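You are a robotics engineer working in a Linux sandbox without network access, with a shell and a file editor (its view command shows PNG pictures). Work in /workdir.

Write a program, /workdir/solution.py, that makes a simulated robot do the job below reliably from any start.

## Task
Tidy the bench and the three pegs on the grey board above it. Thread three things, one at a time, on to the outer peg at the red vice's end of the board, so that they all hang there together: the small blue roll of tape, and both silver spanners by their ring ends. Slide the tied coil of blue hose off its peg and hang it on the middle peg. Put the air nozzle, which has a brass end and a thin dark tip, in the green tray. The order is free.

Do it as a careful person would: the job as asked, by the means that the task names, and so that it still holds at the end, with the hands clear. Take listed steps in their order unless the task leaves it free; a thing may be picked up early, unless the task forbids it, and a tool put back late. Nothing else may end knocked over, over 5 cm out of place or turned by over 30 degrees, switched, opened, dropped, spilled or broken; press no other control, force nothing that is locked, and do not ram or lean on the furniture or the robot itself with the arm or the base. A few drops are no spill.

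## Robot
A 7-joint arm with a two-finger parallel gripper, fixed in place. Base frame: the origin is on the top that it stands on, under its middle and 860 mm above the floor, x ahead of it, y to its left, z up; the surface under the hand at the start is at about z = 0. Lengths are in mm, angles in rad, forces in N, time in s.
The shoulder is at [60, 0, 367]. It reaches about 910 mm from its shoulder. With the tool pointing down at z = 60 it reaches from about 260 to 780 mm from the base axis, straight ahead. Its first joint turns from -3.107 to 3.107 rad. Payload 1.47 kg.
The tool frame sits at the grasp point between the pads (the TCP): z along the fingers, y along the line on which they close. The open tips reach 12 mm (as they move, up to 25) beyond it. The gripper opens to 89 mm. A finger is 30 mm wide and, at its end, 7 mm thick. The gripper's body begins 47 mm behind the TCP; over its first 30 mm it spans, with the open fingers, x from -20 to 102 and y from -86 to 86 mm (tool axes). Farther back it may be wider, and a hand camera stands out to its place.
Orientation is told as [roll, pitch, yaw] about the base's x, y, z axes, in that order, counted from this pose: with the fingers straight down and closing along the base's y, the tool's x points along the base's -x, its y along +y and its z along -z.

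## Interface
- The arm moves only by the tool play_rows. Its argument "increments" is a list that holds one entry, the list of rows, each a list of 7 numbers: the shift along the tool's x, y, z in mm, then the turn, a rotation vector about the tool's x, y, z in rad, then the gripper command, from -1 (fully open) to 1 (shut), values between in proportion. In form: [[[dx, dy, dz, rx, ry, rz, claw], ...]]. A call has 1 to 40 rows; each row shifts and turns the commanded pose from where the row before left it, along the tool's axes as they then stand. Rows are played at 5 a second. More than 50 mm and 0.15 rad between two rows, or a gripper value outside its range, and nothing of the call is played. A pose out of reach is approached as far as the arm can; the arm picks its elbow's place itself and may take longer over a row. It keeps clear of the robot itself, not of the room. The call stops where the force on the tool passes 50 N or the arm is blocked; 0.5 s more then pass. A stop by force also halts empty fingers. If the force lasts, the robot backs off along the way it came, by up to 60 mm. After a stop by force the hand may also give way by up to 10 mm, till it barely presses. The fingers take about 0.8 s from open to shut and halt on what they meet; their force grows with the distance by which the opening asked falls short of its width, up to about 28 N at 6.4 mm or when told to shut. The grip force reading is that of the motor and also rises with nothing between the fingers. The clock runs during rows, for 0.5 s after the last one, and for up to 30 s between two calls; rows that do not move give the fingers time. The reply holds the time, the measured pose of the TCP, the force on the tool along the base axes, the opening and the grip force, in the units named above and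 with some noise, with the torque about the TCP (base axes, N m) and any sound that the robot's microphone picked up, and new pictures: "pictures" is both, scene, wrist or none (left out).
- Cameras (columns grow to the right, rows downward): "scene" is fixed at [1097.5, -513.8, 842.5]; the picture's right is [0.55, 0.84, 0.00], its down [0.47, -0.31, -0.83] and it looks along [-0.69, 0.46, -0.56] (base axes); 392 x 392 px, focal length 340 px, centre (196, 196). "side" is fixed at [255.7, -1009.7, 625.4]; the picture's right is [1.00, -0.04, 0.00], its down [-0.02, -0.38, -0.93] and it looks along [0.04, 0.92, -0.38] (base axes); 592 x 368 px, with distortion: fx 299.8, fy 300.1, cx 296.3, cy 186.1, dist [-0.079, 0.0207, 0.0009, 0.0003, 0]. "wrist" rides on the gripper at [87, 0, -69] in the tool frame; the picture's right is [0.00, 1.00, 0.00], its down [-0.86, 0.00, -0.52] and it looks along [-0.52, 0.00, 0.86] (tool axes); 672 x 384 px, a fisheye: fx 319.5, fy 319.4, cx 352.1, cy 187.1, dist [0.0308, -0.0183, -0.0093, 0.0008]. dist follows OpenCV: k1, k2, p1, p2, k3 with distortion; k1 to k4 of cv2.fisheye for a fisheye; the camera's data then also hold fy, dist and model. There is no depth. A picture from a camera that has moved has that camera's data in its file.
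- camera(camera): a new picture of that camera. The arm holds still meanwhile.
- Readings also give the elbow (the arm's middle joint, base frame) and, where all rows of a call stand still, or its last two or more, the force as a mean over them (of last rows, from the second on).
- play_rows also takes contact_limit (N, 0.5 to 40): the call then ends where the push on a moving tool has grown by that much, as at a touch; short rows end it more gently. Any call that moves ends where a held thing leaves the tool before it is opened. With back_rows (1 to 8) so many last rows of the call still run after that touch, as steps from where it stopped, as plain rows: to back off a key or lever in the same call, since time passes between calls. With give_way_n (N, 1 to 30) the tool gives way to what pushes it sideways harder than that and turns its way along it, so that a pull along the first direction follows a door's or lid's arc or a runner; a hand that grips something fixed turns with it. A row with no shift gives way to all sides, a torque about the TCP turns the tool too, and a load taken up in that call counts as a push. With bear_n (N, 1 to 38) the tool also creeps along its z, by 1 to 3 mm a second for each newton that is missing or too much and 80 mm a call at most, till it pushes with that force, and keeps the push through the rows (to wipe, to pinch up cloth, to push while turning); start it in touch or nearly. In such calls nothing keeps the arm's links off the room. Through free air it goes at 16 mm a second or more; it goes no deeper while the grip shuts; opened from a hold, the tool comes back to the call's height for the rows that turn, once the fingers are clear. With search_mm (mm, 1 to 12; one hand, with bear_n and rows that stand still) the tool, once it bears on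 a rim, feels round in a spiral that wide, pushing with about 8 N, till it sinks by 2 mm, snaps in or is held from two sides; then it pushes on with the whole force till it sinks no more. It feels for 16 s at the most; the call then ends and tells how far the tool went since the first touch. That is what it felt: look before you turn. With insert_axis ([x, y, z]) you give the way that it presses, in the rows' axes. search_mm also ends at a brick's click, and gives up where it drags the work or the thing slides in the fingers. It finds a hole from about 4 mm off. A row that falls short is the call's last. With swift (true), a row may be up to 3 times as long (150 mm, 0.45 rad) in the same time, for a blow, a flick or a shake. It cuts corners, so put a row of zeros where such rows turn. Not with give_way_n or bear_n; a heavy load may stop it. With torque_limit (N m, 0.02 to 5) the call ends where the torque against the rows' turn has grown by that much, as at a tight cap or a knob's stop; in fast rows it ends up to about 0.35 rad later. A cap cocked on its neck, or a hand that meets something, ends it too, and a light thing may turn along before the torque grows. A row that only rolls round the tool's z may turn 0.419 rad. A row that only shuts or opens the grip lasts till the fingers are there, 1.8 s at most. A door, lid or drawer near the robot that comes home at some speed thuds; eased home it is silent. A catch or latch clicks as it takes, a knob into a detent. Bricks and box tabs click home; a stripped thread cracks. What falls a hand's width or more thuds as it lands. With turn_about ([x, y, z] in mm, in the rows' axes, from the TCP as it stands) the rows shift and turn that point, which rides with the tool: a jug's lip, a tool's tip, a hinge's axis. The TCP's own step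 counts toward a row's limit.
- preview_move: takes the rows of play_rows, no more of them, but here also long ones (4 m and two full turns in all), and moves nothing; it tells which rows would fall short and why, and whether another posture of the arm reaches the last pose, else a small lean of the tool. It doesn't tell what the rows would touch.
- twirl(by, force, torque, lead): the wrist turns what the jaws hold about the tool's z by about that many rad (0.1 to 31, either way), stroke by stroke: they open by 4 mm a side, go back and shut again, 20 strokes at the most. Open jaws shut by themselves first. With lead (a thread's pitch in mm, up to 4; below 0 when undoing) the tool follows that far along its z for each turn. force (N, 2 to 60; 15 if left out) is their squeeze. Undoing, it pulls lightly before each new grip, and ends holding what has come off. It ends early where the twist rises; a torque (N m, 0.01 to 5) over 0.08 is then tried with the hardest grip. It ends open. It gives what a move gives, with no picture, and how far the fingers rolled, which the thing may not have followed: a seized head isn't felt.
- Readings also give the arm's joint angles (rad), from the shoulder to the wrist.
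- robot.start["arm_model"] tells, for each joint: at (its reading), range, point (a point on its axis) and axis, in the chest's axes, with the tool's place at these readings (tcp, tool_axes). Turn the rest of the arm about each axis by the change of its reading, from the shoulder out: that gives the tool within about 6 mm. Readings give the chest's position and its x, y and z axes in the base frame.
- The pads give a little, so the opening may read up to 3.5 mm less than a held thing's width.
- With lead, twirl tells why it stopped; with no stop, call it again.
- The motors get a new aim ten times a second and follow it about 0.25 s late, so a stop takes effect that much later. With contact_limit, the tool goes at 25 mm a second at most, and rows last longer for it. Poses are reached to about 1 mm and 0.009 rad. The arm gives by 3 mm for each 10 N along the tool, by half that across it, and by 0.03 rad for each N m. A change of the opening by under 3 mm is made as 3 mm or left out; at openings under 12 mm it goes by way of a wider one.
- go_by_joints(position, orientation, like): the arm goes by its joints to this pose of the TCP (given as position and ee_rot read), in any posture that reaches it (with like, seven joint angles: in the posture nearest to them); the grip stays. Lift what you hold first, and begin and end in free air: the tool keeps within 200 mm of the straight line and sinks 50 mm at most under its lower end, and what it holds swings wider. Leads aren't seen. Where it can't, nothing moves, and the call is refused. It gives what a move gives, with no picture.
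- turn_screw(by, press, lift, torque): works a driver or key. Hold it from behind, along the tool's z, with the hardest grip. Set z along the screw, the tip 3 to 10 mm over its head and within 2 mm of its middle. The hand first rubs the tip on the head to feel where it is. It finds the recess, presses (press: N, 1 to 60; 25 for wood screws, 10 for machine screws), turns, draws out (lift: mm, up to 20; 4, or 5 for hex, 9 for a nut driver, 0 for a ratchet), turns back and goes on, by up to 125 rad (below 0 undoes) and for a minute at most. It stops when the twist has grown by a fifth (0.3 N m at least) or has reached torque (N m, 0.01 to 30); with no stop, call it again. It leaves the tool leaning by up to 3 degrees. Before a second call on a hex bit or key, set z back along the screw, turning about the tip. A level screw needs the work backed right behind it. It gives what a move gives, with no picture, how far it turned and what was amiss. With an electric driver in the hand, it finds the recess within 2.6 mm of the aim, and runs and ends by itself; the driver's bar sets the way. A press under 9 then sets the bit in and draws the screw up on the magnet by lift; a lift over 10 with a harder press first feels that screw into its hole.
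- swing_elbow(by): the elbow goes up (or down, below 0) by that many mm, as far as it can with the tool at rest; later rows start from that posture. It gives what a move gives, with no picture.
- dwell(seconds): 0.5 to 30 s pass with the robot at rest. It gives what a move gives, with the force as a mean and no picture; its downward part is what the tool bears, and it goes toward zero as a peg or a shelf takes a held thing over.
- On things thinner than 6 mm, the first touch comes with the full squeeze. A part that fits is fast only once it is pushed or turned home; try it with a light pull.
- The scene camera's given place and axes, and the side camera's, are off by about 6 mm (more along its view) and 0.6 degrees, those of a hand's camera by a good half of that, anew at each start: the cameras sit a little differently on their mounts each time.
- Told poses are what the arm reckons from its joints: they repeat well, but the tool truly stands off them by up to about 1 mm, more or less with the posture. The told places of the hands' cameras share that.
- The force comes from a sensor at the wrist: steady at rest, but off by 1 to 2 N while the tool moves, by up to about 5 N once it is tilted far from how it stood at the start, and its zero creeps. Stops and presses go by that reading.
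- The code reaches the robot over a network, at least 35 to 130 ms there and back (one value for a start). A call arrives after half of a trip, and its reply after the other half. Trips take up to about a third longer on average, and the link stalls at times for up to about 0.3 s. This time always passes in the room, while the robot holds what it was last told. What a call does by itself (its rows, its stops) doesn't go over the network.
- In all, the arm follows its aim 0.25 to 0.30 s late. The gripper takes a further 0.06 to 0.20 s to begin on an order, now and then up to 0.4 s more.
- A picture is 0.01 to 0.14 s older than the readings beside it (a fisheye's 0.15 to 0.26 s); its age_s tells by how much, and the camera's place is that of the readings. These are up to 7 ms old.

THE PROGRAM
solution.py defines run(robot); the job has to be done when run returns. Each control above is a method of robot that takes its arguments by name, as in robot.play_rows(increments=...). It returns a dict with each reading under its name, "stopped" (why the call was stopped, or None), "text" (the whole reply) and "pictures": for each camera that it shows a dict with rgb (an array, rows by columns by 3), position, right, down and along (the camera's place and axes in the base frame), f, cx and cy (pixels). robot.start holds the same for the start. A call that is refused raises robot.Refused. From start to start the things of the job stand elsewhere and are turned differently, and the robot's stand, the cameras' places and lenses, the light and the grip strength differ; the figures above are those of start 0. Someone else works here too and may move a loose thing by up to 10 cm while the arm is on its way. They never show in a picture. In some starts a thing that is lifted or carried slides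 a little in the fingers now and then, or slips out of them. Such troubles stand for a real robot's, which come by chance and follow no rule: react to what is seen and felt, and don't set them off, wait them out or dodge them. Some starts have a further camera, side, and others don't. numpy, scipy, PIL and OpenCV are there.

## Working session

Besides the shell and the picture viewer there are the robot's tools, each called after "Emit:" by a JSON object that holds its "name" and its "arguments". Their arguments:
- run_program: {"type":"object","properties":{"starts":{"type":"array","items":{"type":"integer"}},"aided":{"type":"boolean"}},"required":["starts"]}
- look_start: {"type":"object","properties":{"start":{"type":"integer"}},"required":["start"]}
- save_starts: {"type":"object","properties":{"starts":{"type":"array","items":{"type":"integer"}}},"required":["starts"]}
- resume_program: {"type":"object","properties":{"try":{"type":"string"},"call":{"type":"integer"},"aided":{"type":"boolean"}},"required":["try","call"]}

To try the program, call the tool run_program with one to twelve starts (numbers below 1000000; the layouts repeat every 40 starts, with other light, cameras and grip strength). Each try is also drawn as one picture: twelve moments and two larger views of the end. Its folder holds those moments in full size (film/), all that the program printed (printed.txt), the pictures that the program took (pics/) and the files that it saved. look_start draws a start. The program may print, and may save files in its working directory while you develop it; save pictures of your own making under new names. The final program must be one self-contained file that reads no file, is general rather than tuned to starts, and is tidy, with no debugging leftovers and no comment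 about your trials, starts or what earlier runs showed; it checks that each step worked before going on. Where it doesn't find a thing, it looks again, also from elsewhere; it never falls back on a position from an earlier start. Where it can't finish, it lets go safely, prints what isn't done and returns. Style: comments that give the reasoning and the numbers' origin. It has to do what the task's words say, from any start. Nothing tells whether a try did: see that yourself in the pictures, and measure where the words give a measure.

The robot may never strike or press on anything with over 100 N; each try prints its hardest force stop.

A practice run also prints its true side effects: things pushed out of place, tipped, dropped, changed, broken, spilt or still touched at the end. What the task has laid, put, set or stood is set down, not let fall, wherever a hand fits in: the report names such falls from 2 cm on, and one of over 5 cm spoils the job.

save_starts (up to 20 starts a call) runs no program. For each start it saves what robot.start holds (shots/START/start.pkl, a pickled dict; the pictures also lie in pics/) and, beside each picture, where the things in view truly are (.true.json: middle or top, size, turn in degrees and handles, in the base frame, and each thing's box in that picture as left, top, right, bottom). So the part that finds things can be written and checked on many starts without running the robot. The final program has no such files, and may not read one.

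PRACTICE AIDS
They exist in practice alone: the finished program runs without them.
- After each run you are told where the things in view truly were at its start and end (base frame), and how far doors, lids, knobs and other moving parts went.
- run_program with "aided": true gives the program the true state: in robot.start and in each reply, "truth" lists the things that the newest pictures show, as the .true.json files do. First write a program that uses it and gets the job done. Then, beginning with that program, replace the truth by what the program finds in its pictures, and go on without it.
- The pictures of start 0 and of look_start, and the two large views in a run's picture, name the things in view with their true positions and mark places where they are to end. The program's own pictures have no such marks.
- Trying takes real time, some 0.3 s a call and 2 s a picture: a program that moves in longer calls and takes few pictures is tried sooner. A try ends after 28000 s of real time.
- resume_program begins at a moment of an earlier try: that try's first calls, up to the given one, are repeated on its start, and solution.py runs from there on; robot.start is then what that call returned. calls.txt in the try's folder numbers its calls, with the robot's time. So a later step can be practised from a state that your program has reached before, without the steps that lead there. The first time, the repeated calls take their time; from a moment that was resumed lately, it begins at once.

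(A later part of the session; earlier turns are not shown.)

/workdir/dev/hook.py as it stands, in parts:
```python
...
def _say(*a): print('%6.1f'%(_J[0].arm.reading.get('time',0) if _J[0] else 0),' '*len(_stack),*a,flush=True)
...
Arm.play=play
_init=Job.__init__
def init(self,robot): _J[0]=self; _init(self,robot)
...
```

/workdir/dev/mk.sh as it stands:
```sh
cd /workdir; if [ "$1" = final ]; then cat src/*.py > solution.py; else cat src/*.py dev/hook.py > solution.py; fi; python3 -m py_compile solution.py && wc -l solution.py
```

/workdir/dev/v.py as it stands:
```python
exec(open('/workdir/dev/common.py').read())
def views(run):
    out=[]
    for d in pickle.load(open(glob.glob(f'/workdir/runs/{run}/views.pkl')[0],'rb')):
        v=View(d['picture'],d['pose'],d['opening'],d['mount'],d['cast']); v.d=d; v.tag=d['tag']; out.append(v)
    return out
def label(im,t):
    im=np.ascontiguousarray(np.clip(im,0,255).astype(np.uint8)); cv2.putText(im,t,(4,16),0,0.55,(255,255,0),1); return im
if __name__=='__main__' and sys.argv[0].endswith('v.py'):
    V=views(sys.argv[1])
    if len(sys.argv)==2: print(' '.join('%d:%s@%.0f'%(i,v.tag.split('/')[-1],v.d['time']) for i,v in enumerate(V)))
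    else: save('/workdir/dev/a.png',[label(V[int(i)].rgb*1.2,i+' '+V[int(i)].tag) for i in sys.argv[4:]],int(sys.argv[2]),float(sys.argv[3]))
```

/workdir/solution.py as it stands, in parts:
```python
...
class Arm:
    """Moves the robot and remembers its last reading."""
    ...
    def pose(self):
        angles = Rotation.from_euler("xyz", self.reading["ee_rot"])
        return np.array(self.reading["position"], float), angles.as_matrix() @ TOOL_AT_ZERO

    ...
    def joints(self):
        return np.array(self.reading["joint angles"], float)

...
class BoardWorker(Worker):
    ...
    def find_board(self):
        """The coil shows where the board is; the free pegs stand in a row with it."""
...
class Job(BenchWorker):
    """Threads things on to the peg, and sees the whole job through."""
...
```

Emit:
{"name": "run_program", "arguments": {"starts": [33,34,17,27], "aided": true}}

```text
start 33: the program ran to its end; ended at 741 s after 279 calls; force stops 0; side effects: none; picture: runs/008_start33/film.png
truly, at the start (base frame, mm): insulating tape middle [375.0, -12.0, 10.0], turned 134.0 degrees; right peg top [470.0, 580.0, 463.0], turned 0.0 degrees; spanner middle [267.0, 57.0, 4.0], turned -98.0 degrees; spanner middle [561.0, 165.0, 4.0], turned 46.0 degrees; tied hose coil middle [150.0, 582.0, 405.0], turned 0.0 degrees; middle peg top [310.0, 580.0, 463.0], turned 0.0 degrees; brass air nozzle middle [512.0, 351.0, 7.0], turned -14.0 degrees; green pass tray middle [572.0, -30.0, 15.0], turned -26.0 degrees
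truly, at the end (base frame, mm): insulating tape middle [470.0, 585.0, 446.0], turned -179.0 degrees; right peg top [470.0, 580.0, 463.0], turned 0.0 degrees; spanner middle [469.0, 610.0, 380.0], turned -114.0 degrees; spanner middle [470.0, 600.0, 380.0], turned -80.0 degrees; tied hose coil middle [310.0, 595.0, 405.0], turned 0.0 degrees; middle peg top [310.0, 580.0, 463.0], turned 0.0 degrees; brass air nozzle middle [577.0, -35.0, 11.0], turned -71.0 degrees; green pass tray middle [572.0, -30.0, 15.0], turned -26.0 degrees; gauge plunger middle [340.0, 350.0, 125.0], slid to -0.0 (shut 0.0, open 40.0)
truly, parts that move: gauge plunger slides from 0 (shut) to 40 (open) mm: -0 at the start, -0 to -0 on the way, -0 at the end; hand valve lever turns from -20 (shut) to 20 (open) degrees: -20 at the start, -20 to -20 on the way, -20 at the end; vice jaw slides from 0 (shut) to 80 (open) mm: -0 at the start, -0 to -0 on the way, -0 at the end; red air valve lever turns from 90 (shut) to 0 (open) degrees: 0 at the start, 0 to 0 on the way, 0 at the end; test cylinder rod slides from 0 (shut) to 60 (open) mm: 0 at the start, 0 to 0 on the way, 0 at the end; throttle knob turns from -90 (shut) to 90 (open) degrees: 90 at the start, 90 to 90 on the way, 90 at the end; vice screw bar turns from 0 (shut) to 200 (open) degrees: -0 at the start, -0 to -0 on the way, -0 at the end; blue release sleeve slides from 0 (shut) to 5 (open) mm: -0 at the start, -0 to -0 on the way, -0 at the end
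 242.0   ! thread(52.50) Failed('the spanner has slipped out of the fingers')
 311.6   ! thread(52.50) Failed("the spanner's ring is not to be seen in the hand")
 328.3    ! settle([[449.4 239.5  23.8]/90]) Failed("stopped in row 5: the force on the tool changed by as much as was asked; the commanded pose now lies on the row's lin
 670.2   ! pick(spanner ) Missing('no spanner is to be seen on the bench')
 670.2  ! hang(spanner) Missing('no spanner is to be seen on the bench')
 740.9  END views 79 cpu 168

start 34: the program ran to its end; ended at 496 s after 210 calls; force stops 4, the hardest at 74 N; side effects: none; picture: runs/008_start34/film.png
truly, at the start (base frame, mm): insulating tape middle [327.0, -131.0, 10.0], turned -149.0 degrees; right peg top [672.0, 149.0, 463.0], turned -45.0 degrees; spanner middle [169.0, 77.0, 4.0], turned 158.0 degrees; spanner middle [428.0, -109.0, 4.0], turned -45.0 degrees; tied hose coil middle [447.0, 377.0, 405.0], turned -45.0 degrees; middle peg top [559.0, 262.0, 463.0], turned -45.0 degrees; brass air nozzle middle [542.0, 213.0, 7.0], turned 150.0 degrees; green pass tray middle [260.0, -372.0, 15.0], turned 87.0 degrees
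truly, at the end (base frame, mm): insulating tape middle [666.0, 143.0, 446.0], turned 136.0 degrees; right peg top [672.0, 149.0, 463.0], turned -45.0 degrees; spanner middle [678.0, 154.0, 380.0], turned -109.0 degrees; spanner middle [687.0, 163.0, 380.0], turned -103.0 degrees; tied hose coil middle [565.0, 269.0, 405.0], turned -45.0 degrees; middle peg top [559.0, 262.0, 463.0], turned -45.0 degrees; brass air nozzle middle [263.0, -369.0, 11.0], turned 47.0 degrees; green pass tray middle [260.0, -372.0, 15.0], turned 87.0 degrees; gauge plunger middle [417.0, 78.0, 125.0], slid to -0.0 (shut 0.0, open 40.0); vice jaw middle [799.0, -134.0, 70.0], slid to -0.0 (shut 0.0, open 80.0); vice screw bar middle [852.0, -187.0, 46.0], turned to -0.0 degrees (shut 0.0, open 200.0)
truly, parts that move: gauge plunger slides from 0 (shut) to 40 (open) mm: -0 at the start, -0 to -0 on the way, -0 at the end; hand valve lever turns from -20 (shut) to 20 (open) degrees: -20 at the start, -20 to -20 on the way, -20 at the end; throttle knob turns from -90 (shut) to 90 (open) degrees: 90 at the start, 90 to 90 on the way, 90 at the end; test cylinder rod slides from 0 (shut) to 60 (open) mm: 0 at the start, 0 to 0 on the way, 0 at the end; red air valve lever turns from 90 (shut) to 0 (open) degrees: 0 at the start, 0 to 0 on the way, 0 at the end; vice jaw slides from 0 (shut) to 80 (open) mm: -0 at the start, -0 to -0 on the way, -0 at the end; vice screw bar turns from 0 (shut) to 200 (open) degrees: -0 at the start, -0 to -0 on the way, -0 at the end; blue release sleeve slides from 0 (shut) to 5 (open) mm: -0 at the start, -0 to -0 on the way, -0 at the end
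 commanded pose is now the measured one')
  23.2  ! find_board() Failed('the force on the tool passed its limit at 60 N (the readings are from after the stop); the commanded pose is now the measured one')
  26.4  ! find_board() Failed('the force on the tool passed its limit at 72 N (the readings are from after the stop); the commanded pose is now the measured one')
  29.7  ! find_board() Failed('the force on the tool passed its limit at 65 N (the readings are from after the stop); the commanded pose is now the measured one')
 162.6   ! pick(nozzle ) Failed("stopped in row 13: the force on the tool changed by as much as was asked; the commanded pose now lies on the row's line, as far along as 
 183.6   ! pick(nozzle ) Failed("stopped in row 12: the force on the tool changed by as much as was asked; the commanded pose now lies on the row's line, as far along as 
 496.4  END views 54 cpu 59

start 17: the program ran to its end; ended at 890 s after 323 calls; force stops 0; side effects: none; picture: runs/008_start17/film.png
truly, at the start (base frame, mm): insulating tape middle [6.0, -445.0, 10.0], turned 126.0 degrees; right peg top [580.0, -570.0, 463.0], turned -90.0 degrees; spanner middle [50.0, -305.0, 4.0], turned 121.0 degrees; spanner middle [184.0, -494.0, 4.0], turned 92.0 degrees; tied hose coil middle [582.0, -250.0, 405.0], turned -90.0 degrees; middle peg top [580.0, -410.0, 463.0], turned -90.0 degrees; brass air nozzle middle [302.0, -793.0, 7.0], turned 69.0 degrees; green pass tray middle [8.0, -666.0, 15.0], turned 120.0 degrees
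truly, at the end (base frame, mm): insulating tape middle [583.0, -570.0, 446.0], turned 91.0 degrees; right peg top [580.0, -570.0, 463.0], turned -90.0 degrees; spanner middle [601.0, -570.0, 380.0], turned -161.0 degrees; spanner middle [468.0, -650.0, 4.0], turned -168.0 degrees; tied hose coil middle [591.0, -409.0, 405.0], turned -90.0 degrees; middle peg top [580.0, -410.0, 463.0], turned -90.0 degrees; brass air nozzle middle [-27.0, -670.0, 24.0], turned 165.0 degrees; green pass tray middle [2.0, -688.0, 15.0], turned 115.0 degrees; gauge plunger middle [350.0, -440.0, 125.0], slid to -0.0 (shut 0.0, open 40.0)
truly, parts that move: gauge plunger slides from 0 (shut) to 40 (open) mm: -0 at the start, -0 to -0 on the way, -0 at the end; hand valve lever turns from -20 (shut) to 20 (open) degrees: -20 at the start, -20 to -20 on the way, -20 at the end; vice jaw slides from 0 (shut) to 80 (open) mm: -0 at the start, -0 to -0 on the way, -0 at the end; red air valve lever turns from 90 (shut) to 0 (open) degrees: 0 at the start, 0 to 0 on the way, 0 at the end; test cylinder rod slides from 0 (shut) to 60 (open) mm: 0 at the start, 0 to 0 on the way, 0 at the end; throttle knob turns from -90 (shut) to 90 (open) degrees: 90 at the start, 90 to 90 on the way, 90 at the end; blue release sleeve slides from 0 (shut) to 5 (open) mm: -0 at the start, -0 to -0 on the way, -0 at the end; vice screw bar turns from 0 (shut) to 200 (open) degrees: -0 at the start, -0 to -0 on the way, -0 at the end
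left the tool; the commanded pose is now the measured one')
 329.4   ! pick(nozzle ) Failed('stopped in row 6: the held thing left the tool; the commanded pose is now the measured one')
 381.8   ! begin() Failed('the held thing left the tool; the commanded pose is now the measured one')
 411.3    ! settle([[ -33.6 -666.9   26.3]/-15] 1.85) Failed("stopped in row 9: the force on the tool changed by as much as was asked; the commanded pose now lies on the 
 465.6   ! thread(52.50) Failed('the spanner has slipped out of the fingers')
 618.4   ! pick(spanner ) Failed('the fingers missed the spanner')
 662.6   ! pick(spanner ) Failed('the fingers missed the spanner')
 706.9   ! pick(spanner ) Failed('the fingers missed the spanner')
 762.1   ! pick(spanner ) Failed('the fingers missed the spanner')
 816.8   ! pick(spanner ) Failed('the fingers missed the spanner')
 889.9  END views 80 cpu 184

start 27: the program ran to its end; ended at 477 s after 206 calls; force stops 0; side effects: none; picture: runs/008_start27/film.png
truly, at the start (base frame, mm): insulating tape middle [281.0, 178.0, 10.0], turned 144.0 degrees; right peg top [502.0, -318.0, 463.0], turned -135.0 degrees; spanner middle [431.0, 205.0, 4.0], turned 89.0 degrees; spanner middle [310.0, -10.0, 4.0], turned 92.0 degrees; tied hose coil middle [730.0, -94.0, 405.0], turned -135.0 degrees; middle peg top [615.0, -205.0, 463.0], turned -135.0 degrees; brass air nozzle middle [431.0, -185.0, 7.0], turned 5.0 degrees; green pass tray middle [189.0, 88.0, 15.0], turned -46.0 degrees
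truly, at the end (base frame, mm): insulating tape middle [496.0, -312.0, 446.0], turned 45.0 degrees; right peg top [502.0, -318.0, 463.0], turned -135.0 degrees; spanner middle [507.0, -324.0, 380.0], turned 169.0 degrees; spanner middle [516.0, -333.0, 380.0], turned 172.0 degrees; tied hose coil middle [622.0, -210.0, 405.0], turned -135.0 degrees; middle peg top [615.0, -205.0, 463.0], turned -135.0 degrees; brass air nozzle middle [183.0, 82.0, 11.0], turned 101.0 degrees; green pass tray middle [193.0, 89.0, 15.0], turned -44.0 degrees; gauge plunger middle [431.0, -64.0, 125.0], slid to -0.0 (shut 0.0, open 40.0); vice jaw middle [219.0, -446.0, 70.0], slid to -0.0 (shut 0.0, open 80.0)
truly, parts that move: gauge plunger slides from 0 (shut) to 40 (open) mm: -0 at the start, -0 to -0 on the way, -0 at the end; hand valve lever turns from -20 (shut) to 20 (open) degrees: -20 at the start, -20 to -20 on the way, -20 at the end; vice jaw slides from 0 (shut) to 80 (open) mm: -0 at the start, -0 to -0 on the way, -0 at the end; throttle knob turns from -90 (shut) to 90 (open) degrees: 90 at the start, 90 to 90 on the way, 90 at the end; test cylinder rod slides from 0 (shut) to 60 (open) mm: 0 at the start, 0 to 0 on the way, 0 at the end; red air valve lever turns from 90 (shut) to 0 (open) degrees: 0 at the start, 0 to 0 on the way, 0 at the end; blue release sleeve slides from 0 (shut) to 5 (open) mm: -0 at the start, -0 to -0 on the way, -0 at the end; vice screw bar turns from 0 (shut) to 200 (open) degrees: -0 at the start, -0 to -0 on the way, -0 at the end
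 477.1  END views 45 cpu 61
```

```bash
cd /workdir; head -22 runs/008_start34/log.txt | cut -c1-230; head -12 runs/008_start34/calls.txt | cut -c1-330; grep -n "pick(nozzle" -B3 -A3 runs/008_start34/log.txt | cut -c1-200 | sed -n 4,40p; python3 dev/v.py 008_start34 3 0.7 0 1 2 3 4 5
```

```text
   0.0  > find_board()
  16.0   pegs [[533.4, 236.3, 462.4], [647.6, 123.5, 461.1]] 45.3 mount [ 0. -0. -0.] [0.0, 0.0, -0.0] [[0.4, 0.4], [0.5, 0.6]]
  16.0   > measure_peg(2 [ ])
  20.0   ! measure_peg(2 [ ]) Failed('the force on the tool passed its limit at 74 N (the readings are from after the stop); the commanded pose is now the measured one')
  20.0  ! find_board() Failed('the force on the tool passed its limit at 74 N (the readings are from after the stop); the commanded pose is now the measured one')
  20.0  > find_board()
  23.2  ! find_board() Failed('the force on the tool passed its limit at 60 N (the readings are from after the stop); the commanded pose is now the measured one')
  23.2  > find_board()
  26.4  ! find_board() Failed('the force on the tool passed its limit at 72 N (the readings are from after the stop); the commanded pose is now the measured one')
  26.4  > find_board()
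  29.7  ! find_board() Failed('the force on the tool passed its limit at 65 N (the readings are from after the stop); the commanded pose is now the measured one')
  29.7  > find_board()
  42.2   pegs [[533.2, 236.6, 462.3], [647.9, 123.9, 460.9]] 45.5 mount [-0.  0.  0.] [0.0, 0.0, -0.0] [[0.3, 0.3], [0.2, 0.2]]
  42.2   > measure_peg(2 [ ])
  57.8    pegs [[536.7, 240.7, 459.7], [649.6, 127.5, 459.6]] 44.9 mount [-1.8 -1.9  5.6] [-0.15, 0.08, -0.16] [[0.4, 0.5, 0.3, 0.1, 0.2, 0.9], [0.3, 0.4, 0.3, 0.4, 0.4, 0.4, 0.4]]
  57.8  > move_coil()
  66.7   look_at_coil() = 0 
  70.3   begin() = Way(0.0 end=[516.2 142.  379.9] z=[70. 72.  0.] n=8) 
  97.4   stop: stopped in row 8: the force on the tool changed by as much as was aske F [ 1.  -2.8 -0.7] at [592.3 224.4 379.7]
 106.5   look_at_coil() = 1 
 108.0  > survey()
 143.3  seen {'spanner': ['0.92 [ 426.7 -106.4    0. ]/136', '0.81 [172.6  77.7   0. ]/-23'], 'tape': ['0.88 [ 328.8 -131.     0. ]/0'], 'nozzle': ['0.74 [543.9 213.4   0. ]/-30'], 'tray': ['0.90 [ 262.  -371.9    0. ]/87']} vice 
1 0.8 s play_rows
2 2.5 s play_rows
3 7.6 s go_by_joints
4 10.5 s go_by_joints
5 11.3 s play_rows
6 13.3 s go_by_joints
7 15.2 s go_by_joints
8 16.0 s play_rows
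9 17.2 s play_rows
10 20.0 s go_by_joints
11 21.0 s play_rows
12 21.8 s play_rows
24: 143.3   > pick(nozzle )
25- 153.9    begin() = Way(5.8 end=[540.4 206.1  30.4] z=[ 49.   9. -87.] n=3) 
26- 154.7    spot(nozzle [543.9 213.4   0. ]/-30 130) = [545.6 210.1   0. ]/-30 
27- 162.6    stop: stopped in row 13: the force on the tool changed by as much as was ask F [-0.3 -0.4  1.3] at [467.7 160.1 221.4]
28: 162.6   ! pick(nozzle ) Failed("stopped in row 13: the force on the tool changed by as much as was asked; the commanded pose now lies on the row's line, as far along as the tool got")
29- 162.6  ! tidy_nozzle() Failed("stopped in row 13: the force on the tool changed by as much as was asked; the commanded pose now lies on the row's line, as far along as the tool got")
30- 162.6  > recover()
31- 167.0  > tidy_nozzle()
32: 167.0   > pick(nozzle )
33- 176.0    begin() = Way(8.0 end=[532.6 202.   27.4] z=[-29.  79. -54.] n=3) 
34- 176.8    spot(nozzle [545.6 210.1   0. ]/-30 130) = [542.5 211.1   0. ]/-30 
35- 183.6    stop: stopped in row 12: the force on the tool changed by as much as was ask F [ 1.3 -1.7 -0.4] at [511.7 106.9 200.9]
36: 183.6   ! pick(nozzle ) Failed("stopped in row 12: the force on the tool changed by as much as was asked; the commanded pose now lies on the row's line, as far along as the tool got")
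37- 183.6  ! tidy_nozzle() Failed("stopped in row 12: the force on the tool changed by as much as was asked; the commanded pose now lies on the row's line, as far along as the tool got")
38- 183.6  > recover()
39- 187.8  > tidy_nozzle()
40: 187.8   > pick(nozzle )
41- 193.7    begin() = Way(5.1 end=[541.1 207.1  29.3] z=[ 26.   4. -97.] n=3) 
42- 194.5    spot(nozzle [542.5 211.1   0. ]/-30 130) = [545.6 209.8   0. ]/-30 
43- 207.2    spot(nozzle [545.6 209.8   0. ]/-30 60) = [548.8 209.3   0. ]/-30 
44- 213.2     stop: stopped in row 8: the force on the tool changed by as much as was aske F [-0.5 -1.2 -0.1] at [546.7 206.2  23.1]
45- 213.2    settle([[547.4 205.3  29.3]/-170] 6.89) = 0.67 
46- 219.4    grip nozzle True w 13.7 moved [ 1.   2.3 -0.3] [ 0.  -0.   5.7]
47: 223.5   pick(nozzle ) = True 
48- 229.0   begin() = Way(0.0 end=[ 260.3 -370.4   32.3] z=[-20. -17. -97.] n=3) 
49- 230.6   spot(tray [ 262.  -371.9    0. ]/87 130) = [ 260.2 -371.8    0. ]/88 
50- 241.0   spot(tray [ 260.2 -371.8    0. ]/88 60) = [ 257.8 -372.5    0. ]/86 
```

View /workdir/dev/a.png

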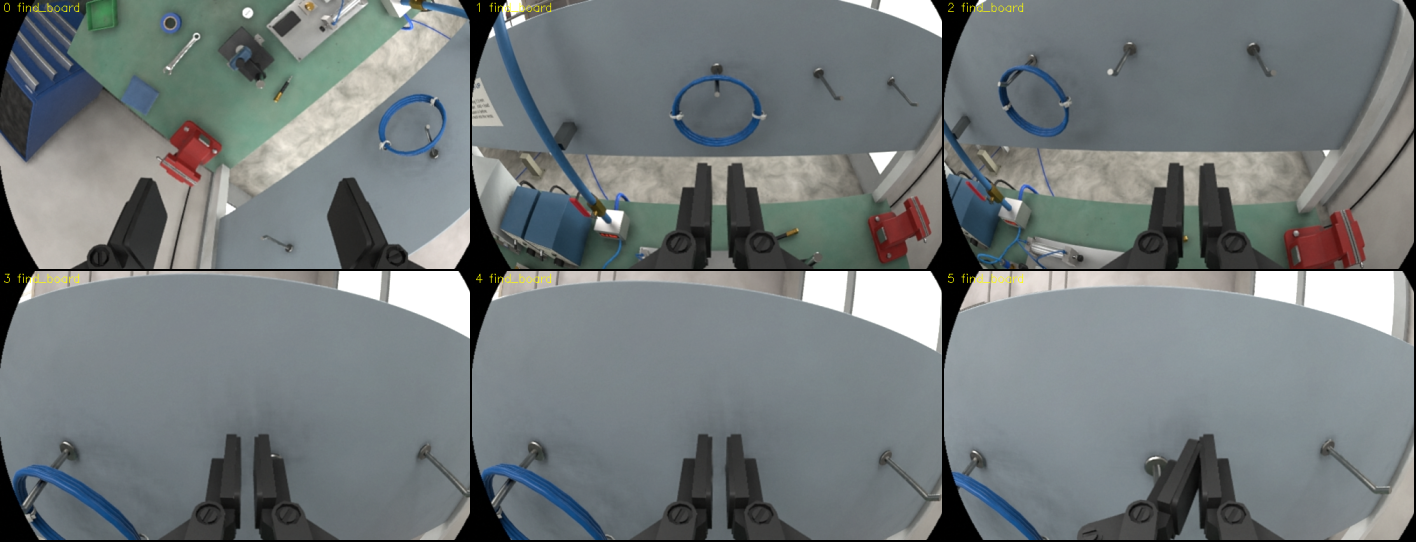

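```bash
cd /workdir; python3 - <<'EOF'
p='dev/hook.py'; s=open(p).read()
s=s.replace("_init=Job.__init__","""_swing=Arm.swing
def swing(self,goal):
    a=self.joints
    try: _swing(self,goal)
    finally:
        if np.abs(self.joints-goal).max()>0.06: _say('SWING from',a.round(2).tolist(),'to',goal.round(2).tolist(),'got',self.joints.round(2).tolist(),self.pose[0])
Arm.swing=swing
_init=Job.__init__""")
open(p,'w').write(s)
EOF
sh dev/mk.sh; cat >> solution.py <<'EOF'
def _w(self):
    self.find_board()
Job.work=_w
EOF
grep -n "go_by_joints" runs/008_start34/calls.txt | head -3; ls runs/008_start34
```

```text
1682 solution.py
3:3 7.6 s go_by_joints
4:4 10.5 s go_by_joints
6:6 13.3 s go_by_joints
calls.txt
film
film.png
log.txt
pics
printed.txt
solution.py
views.pkl
```

Emit:
{"name": "run_program", "arguments": {"starts": [34], "aided": true}}

```text
start 34: the program ran to its end; ended at 19 s after 11 calls; force stops 1, the hardest at 82 N; side effects: none; picture: runs/009_start34/film.png
truly, at the start (base frame, mm): insulating tape middle [327.0, -131.0, 10.0], turned -149.0 degrees; right peg top [672.0, 149.0, 463.0], turned -45.0 degrees; spanner middle [169.0, 77.0, 4.0], turned 158.0 degrees; spanner middle [428.0, -109.0, 4.0], turned -45.0 degrees; tied hose coil middle [447.0, 377.0, 405.0], turned -45.0 degrees; middle peg top [559.0, 262.0, 463.0], turned -45.0 degrees; brass air nozzle middle [542.0, 213.0, 7.0], turned 150.0 degrees; green pass tray middle [260.0, -372.0, 15.0], turned 87.0 degrees
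truly, at the end (base frame, mm): insulating tape middle [327.0, -131.0, 10.0], turned -149.0 degrees; right peg top [672.0, 149.0, 463.0], turned -45.0 degrees; spanner middle [169.0, 77.0, 4.0], turned 158.0 degrees; spanner middle [428.0, -109.0, 4.0], turned -45.0 degrees; tied hose coil middle [447.0, 377.0, 405.0], turned -45.0 degrees; middle peg top [559.0, 262.0, 463.0], turned -45.0 degrees; brass air nozzle middle [542.0, 213.0, 7.0], turned 150.0 degrees; green pass tray middle [260.0, -372.0, 15.0], turned 87.0 degrees; gauge plunger middle [417.0, 78.0, 125.0], slid to -0.0 (shut 0.0, open 40.0)
truly, parts that move: gauge plunger slides from 0 (shut) to 40 (open) mm: -0 at the start, -0 to -0 on the way, -0 at the end; hand valve lever turns from -20 (shut) to 20 (open) degrees: -20 at the start, -20 to -20 on the way, -20 at the end; throttle knob turns from -90 (shut) to 90 (open) degrees: 90 at the start, 90 to 90 on the way, 90 at the end; test cylinder rod slides from 0 (shut) to 60 (open) mm: 0 at the start, 0 to 0 on the way, 0 at the end; red air valve lever turns from 90 (shut) to 0 (open) degrees: 0 at the start, 0 to 0 on the way, 0 at the end
  19.1   ! measure_peg(2 [ ]) Failed('the force on the tool passed its limit at 82 N (the readings are from after the stop); the commanded pose is now the measured one')
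CRASH _board
  19.1  END views 3 cpu 1
```

```bash
cd /workdir; cut -c1-260 runs/009_start34/log.txt | head; echo; sed -n '/tidy_nozzle()/,$p' runs/008_start17/log.txt | grep -v "stop: stopped in row .*: the force" | cut -c1-170 | head -75
```

```text
   0.0  > find_board()
   7.6   SWING from [1.57, -0.5, -0.76, 1.44, -0.38, 2.05, -2.45] to [1.58, -0.81, -0.4, 2.14, 0.65, 0.63, -2.01] got [0.52, -0.19, -0.02, 1.57, -1.83, -1.29, 0.76] [226.2 374.5 742. ]
   7.6   SWING from [0.52, -0.19, -0.02, 1.57, -1.83, -1.29, 0.76] to [1.05, -0.66, -0.03, 2.2, -0.07, -1.04, -0.41] got [0.52, -0.19, -0.02, 1.57, -1.83, -1.29, 0.76] [226.2 374.5 742. ]
   7.6   SWING from [0.52, -0.19, -0.02, 1.57, -1.83, -1.29, 0.76] to [1.59, -1.12, -0.05, 2.84, 1.68, -0.79, -1.57] got [0.52, -0.19, -0.02, 1.57, -1.83, -1.29, 0.76] [226.2 374.5 742. ]
   7.6   SWING from [1.57, -0.5, -0.76, 1.44, -0.38, 2.05, -2.45] to [1.59, -1.12, -0.05, 2.84, 1.68, -0.79, -1.57] got [0.52, -0.19, -0.02, 1.57, -1.83, -1.29, 0.76] [226.2 374.5 742. ]
  15.9   pegs [[533.4, 236.7, 462.0], [648.1, 123.6, 460.7]] 45.4 mount [ 0. -0.  0.] [0.0, 0.0, -0.0] [[0.3, 0.3], [0.2, 0.3]]
  15.9   > measure_peg(2 [ ])
  19.1    SWING from [-0.53, -0.03, 0.07, 2.4, -1.51, -1.22, 0.79] to [-0.1, 0.22, 0.2, 2.59, -0.37, -1.24, 0.08] got [-0.83, 0.39, 0.93, 2.46, -1.0, -1.1, 0.02] [529.9 226.4 445.5]
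  19.1   ! measure_peg(2 [ ]) Failed('the force on the tool passed its limit at 82 N (the readings are from after the stop); the commanded pose is now the measured one')
  19.1  ! find_board() Failed('the force on the tool passed its limit at 82 N (the readings are from after the stop); the commanded pose is now the measured one')

 117.9  > tidy_nozzle()
 117.9   > pick(nozzle )
 125.5    begin() = Way(4.7 end=[ 308.3 -768.2   29.5] z=[ -0. -71. -71.] n=3) 
 126.4    spot(nozzle [ 305.3 -794.1    0. ]/-110 130) = [ 304.4 -794.4    0. ]/-111 
 138.4    spot(nozzle [ 304.4 -794.4    0. ]/-111 60) = [ 303.4 -795.9    0. ]/-111 
 144.1    settle([[ 306.7 -770.1   29.5]/-91] 2.56) = 0.87 
 150.6    grip nozzle True w 11.6 moved [-0.1 -1.8 -0.1] [-0.   0.   2.1]
 154.5   pick(nozzle ) = True 
 156.7   begin() = Way(0.0 end=[  15.8 -642.3   32.5] z=[-17. -69. -71.] n=3) 
 157.6   spot(tray [  11.2 -668.3    0. ]/120 130) = None 
 170.4   begin() = Way(0.0 end=[  15.3 -640.6   32.5] z=[-18. -68. -71.] n=3) 
 171.2   spot(tray [  10.5 -666.5    0. ]/120 130) = None 
 182.5   begin() = Way(0.0 end=[  15.4 -640.4   32.5] z=[-18. -68. -71.] n=3) 
 183.4   spot(tray [  10.6 -666.3    0. ]/120 130) = None 
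 196.3   begin() = Way(0.0 end=[  15.9 -640.5   32.5] z=[-18. -68. -71.] n=3) 
 197.1   spot(tray [  11.  -666.4    0. ]/119 130) = None 
 209.4   begin() = Way(0.0 end=[  15.8 -640.4   32.5] z=[-18. -68. -71.] n=3) 
 211.0   spot(tray [  11.  -666.3    0. ]/120 130) = None 
 222.4   begin() = Way(0.0 end=[  15.7 -640.4   32.5] z=[-18. -68. -71.] n=3) 
 223.2   spot(tray [  10.9 -666.3    0. ]/120 130) = None 
 223.2  ! tidy_nozzle() Failed('the tray was never where it had been seen')
 223.2  > recover()
 225.4   > lay_aside()
 229.6    begin() = Way(2.1 end=[ 300.8 -590.    29.5] z=[ 48. -52. -71.] n=3) 
 243.5    settle([[ 300.8 -590.    29.5]/-47]) = 1.70 
 249.0  > tidy_nozzle()
 252.9   > pick(nozzle )
 262.4    begin() = Way(0.0 end=[ 320.  -608.    26.3] z=[   0.    0. -100.] n=3) 
 264.0    spot(nozzle [ 320. -608.    0.]/-45 130) = [ 319.9 -605.3    0. ]/-46 
 275.7    spot(nozzle [ 319.9 -605.3    0. ]/-46 60) = [ 319.5 -605.     0. ]/-46 
 281.3    settle([[ 319.5 -605.    26.3]/-46] 1.85) = 1.05 
 287.7    grip nozzle True w 12.0 moved [-0.5 -0.1  0. ] [-0.   0.   1.2]
 291.0    stop: stopped in row 13: the held thing left the tool; the commanded pose is F [0.5 0.1 1. ] at [ 319.9 -606.1  274.5]
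 291.0   ! pick(nozzle ) Failed('stopped in row 13: the held thing left the tool; the commanded pose is now the measured one')
 291.0  ! tidy_nozzle() Failed('stopped in row 13: the held thing left the tool; the commanded pose is now the measured one')
 291.0  > recover()
 295.0  > tidy_nozzle()
 295.0   > pick(nozzle )
 306.9    begin() = Way(0.0 end=[ 289.4 -552.1   26.3] z=[   0.    0. -100.] n=3) 
 307.7    spot(nozzle [ 289.4 -552.1    0. ]/2 130) = [ 286.3 -552.8    0. ]/3 
 319.3    spot(nozzle [ 286.3 -552.8    0. ]/3 60) = [ 285.7 -553.1    0. ]/3 
 325.0    settle([[ 285.7 -553.1   26.3]/3] 1.85) = 0.75 
 329.4    stop: stopped in row 6: the held thing left the tool; the commanded pose is  F [0.1 0.  0.5] at [ 286.4 -553.1   68.6]
 329.4   ! pick(nozzle ) Failed('stopped in row 6: the held thing left the tool; the commanded pose is now the measured one')
 329.4  ! tidy_nozzle() Failed('stopped in row 6: the held thing left the tool; the commanded pose is now the measured one')
 329.4  > recover()
 338.5  > tidy_nozzle()
 338.5   > pick(nozzle )
 350.5    begin() = Way(0.8 end=[ 280.6 -541.9   26.3] z=[   0.    0. -100.] n=3) 
 351.4    spot(nozzle [ 297.6 -543.5    0. ]/-5 130) = [ 294.  -543.3    0. ]/-6 
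 363.0    spot(nozzle [ 294.  -543.3    0. ]/-6 60) = [ 293.7 -543.5    0. ]/-7 
 368.7    settle([[ 276.9 -541.6   26.3]/-7] 1.85) = 1.05 
 375.2    grip nozzle True w 12.0 moved [ 0.5 -1.2 -0. ] [-0.   0.  -0.6]
 378.8   pick(nozzle ) = True cpu6
 381.8   ! begin() Failed('the held thing left the tool; the commanded pose is now the measured one')
 381.8  ! tidy_nozzle() Failed('the held thing left the tool; the commanded pose is now the measured one')
 381.8  > recover()
 384.2  > tidy_nozzle()
 384.2   > pick(nozzle )
 395.8    begin() = Way(0.0 end=[ -25.2 -670.5   26.3] z=[   0.    0. -100.] n=3) 
 396.6    spot(nozzle [ -25.2 -670.5    0. ]/-14 130) = [ -29. -668.    0.]/-15 
 408.2    spot(nozzle [ -29. -668.    0.]/-15 60) = [ -33.6 -666.9    0. ]/-15 
 411.3    ! settle([[ -33.6 -666.9   26.3]/-15] 1.85) Failed("stopped in row 9: the force on the tool changed by as much as was asked; the commanded pose now lies on the 
 411.3   ! pick(nozzle ) Failed("stopped in row 9: the force on the tool changed by as much as was asked; the commanded pose now lies on the row's line, as far along as t
 411.3  ! tidy_nozzle() Failed("stopped in row 9: the force on the tool changed by as much as was asked; the commanded pose now lies on the row's line, as far along as th
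 411.3  > recover()
 419.6  > hang(spanner)
 419.6   > choose_peg()
 419.6   > pick(spanner )
 425.8    begin() = Way(0.0 end=[ 187.4 -513.7   26.2] z=[   0.    0. -100.] n=3) 
 426.6    spot(spanner [ 186.7 -493.7    0. ]/-88 130) = [ 186.6 -494.5    0. ]/-89 
 439.4    spot(spanner [ 186.6 -494.5    0. ]/-89 60) = [ 186.  -493.7    0. ]/-88 
 445.6    settle([[ 186.5 -513.7   26.2]/-88] 1.50) = 0.57 
 452.1    fit_ring() = [0.78 [-19.1  -1.2  26.6]/0] 
 452.1    grip spanner True w 13.1 moved [ 0.9 -1.2  0.3] [ 0. -1.  0.]
```

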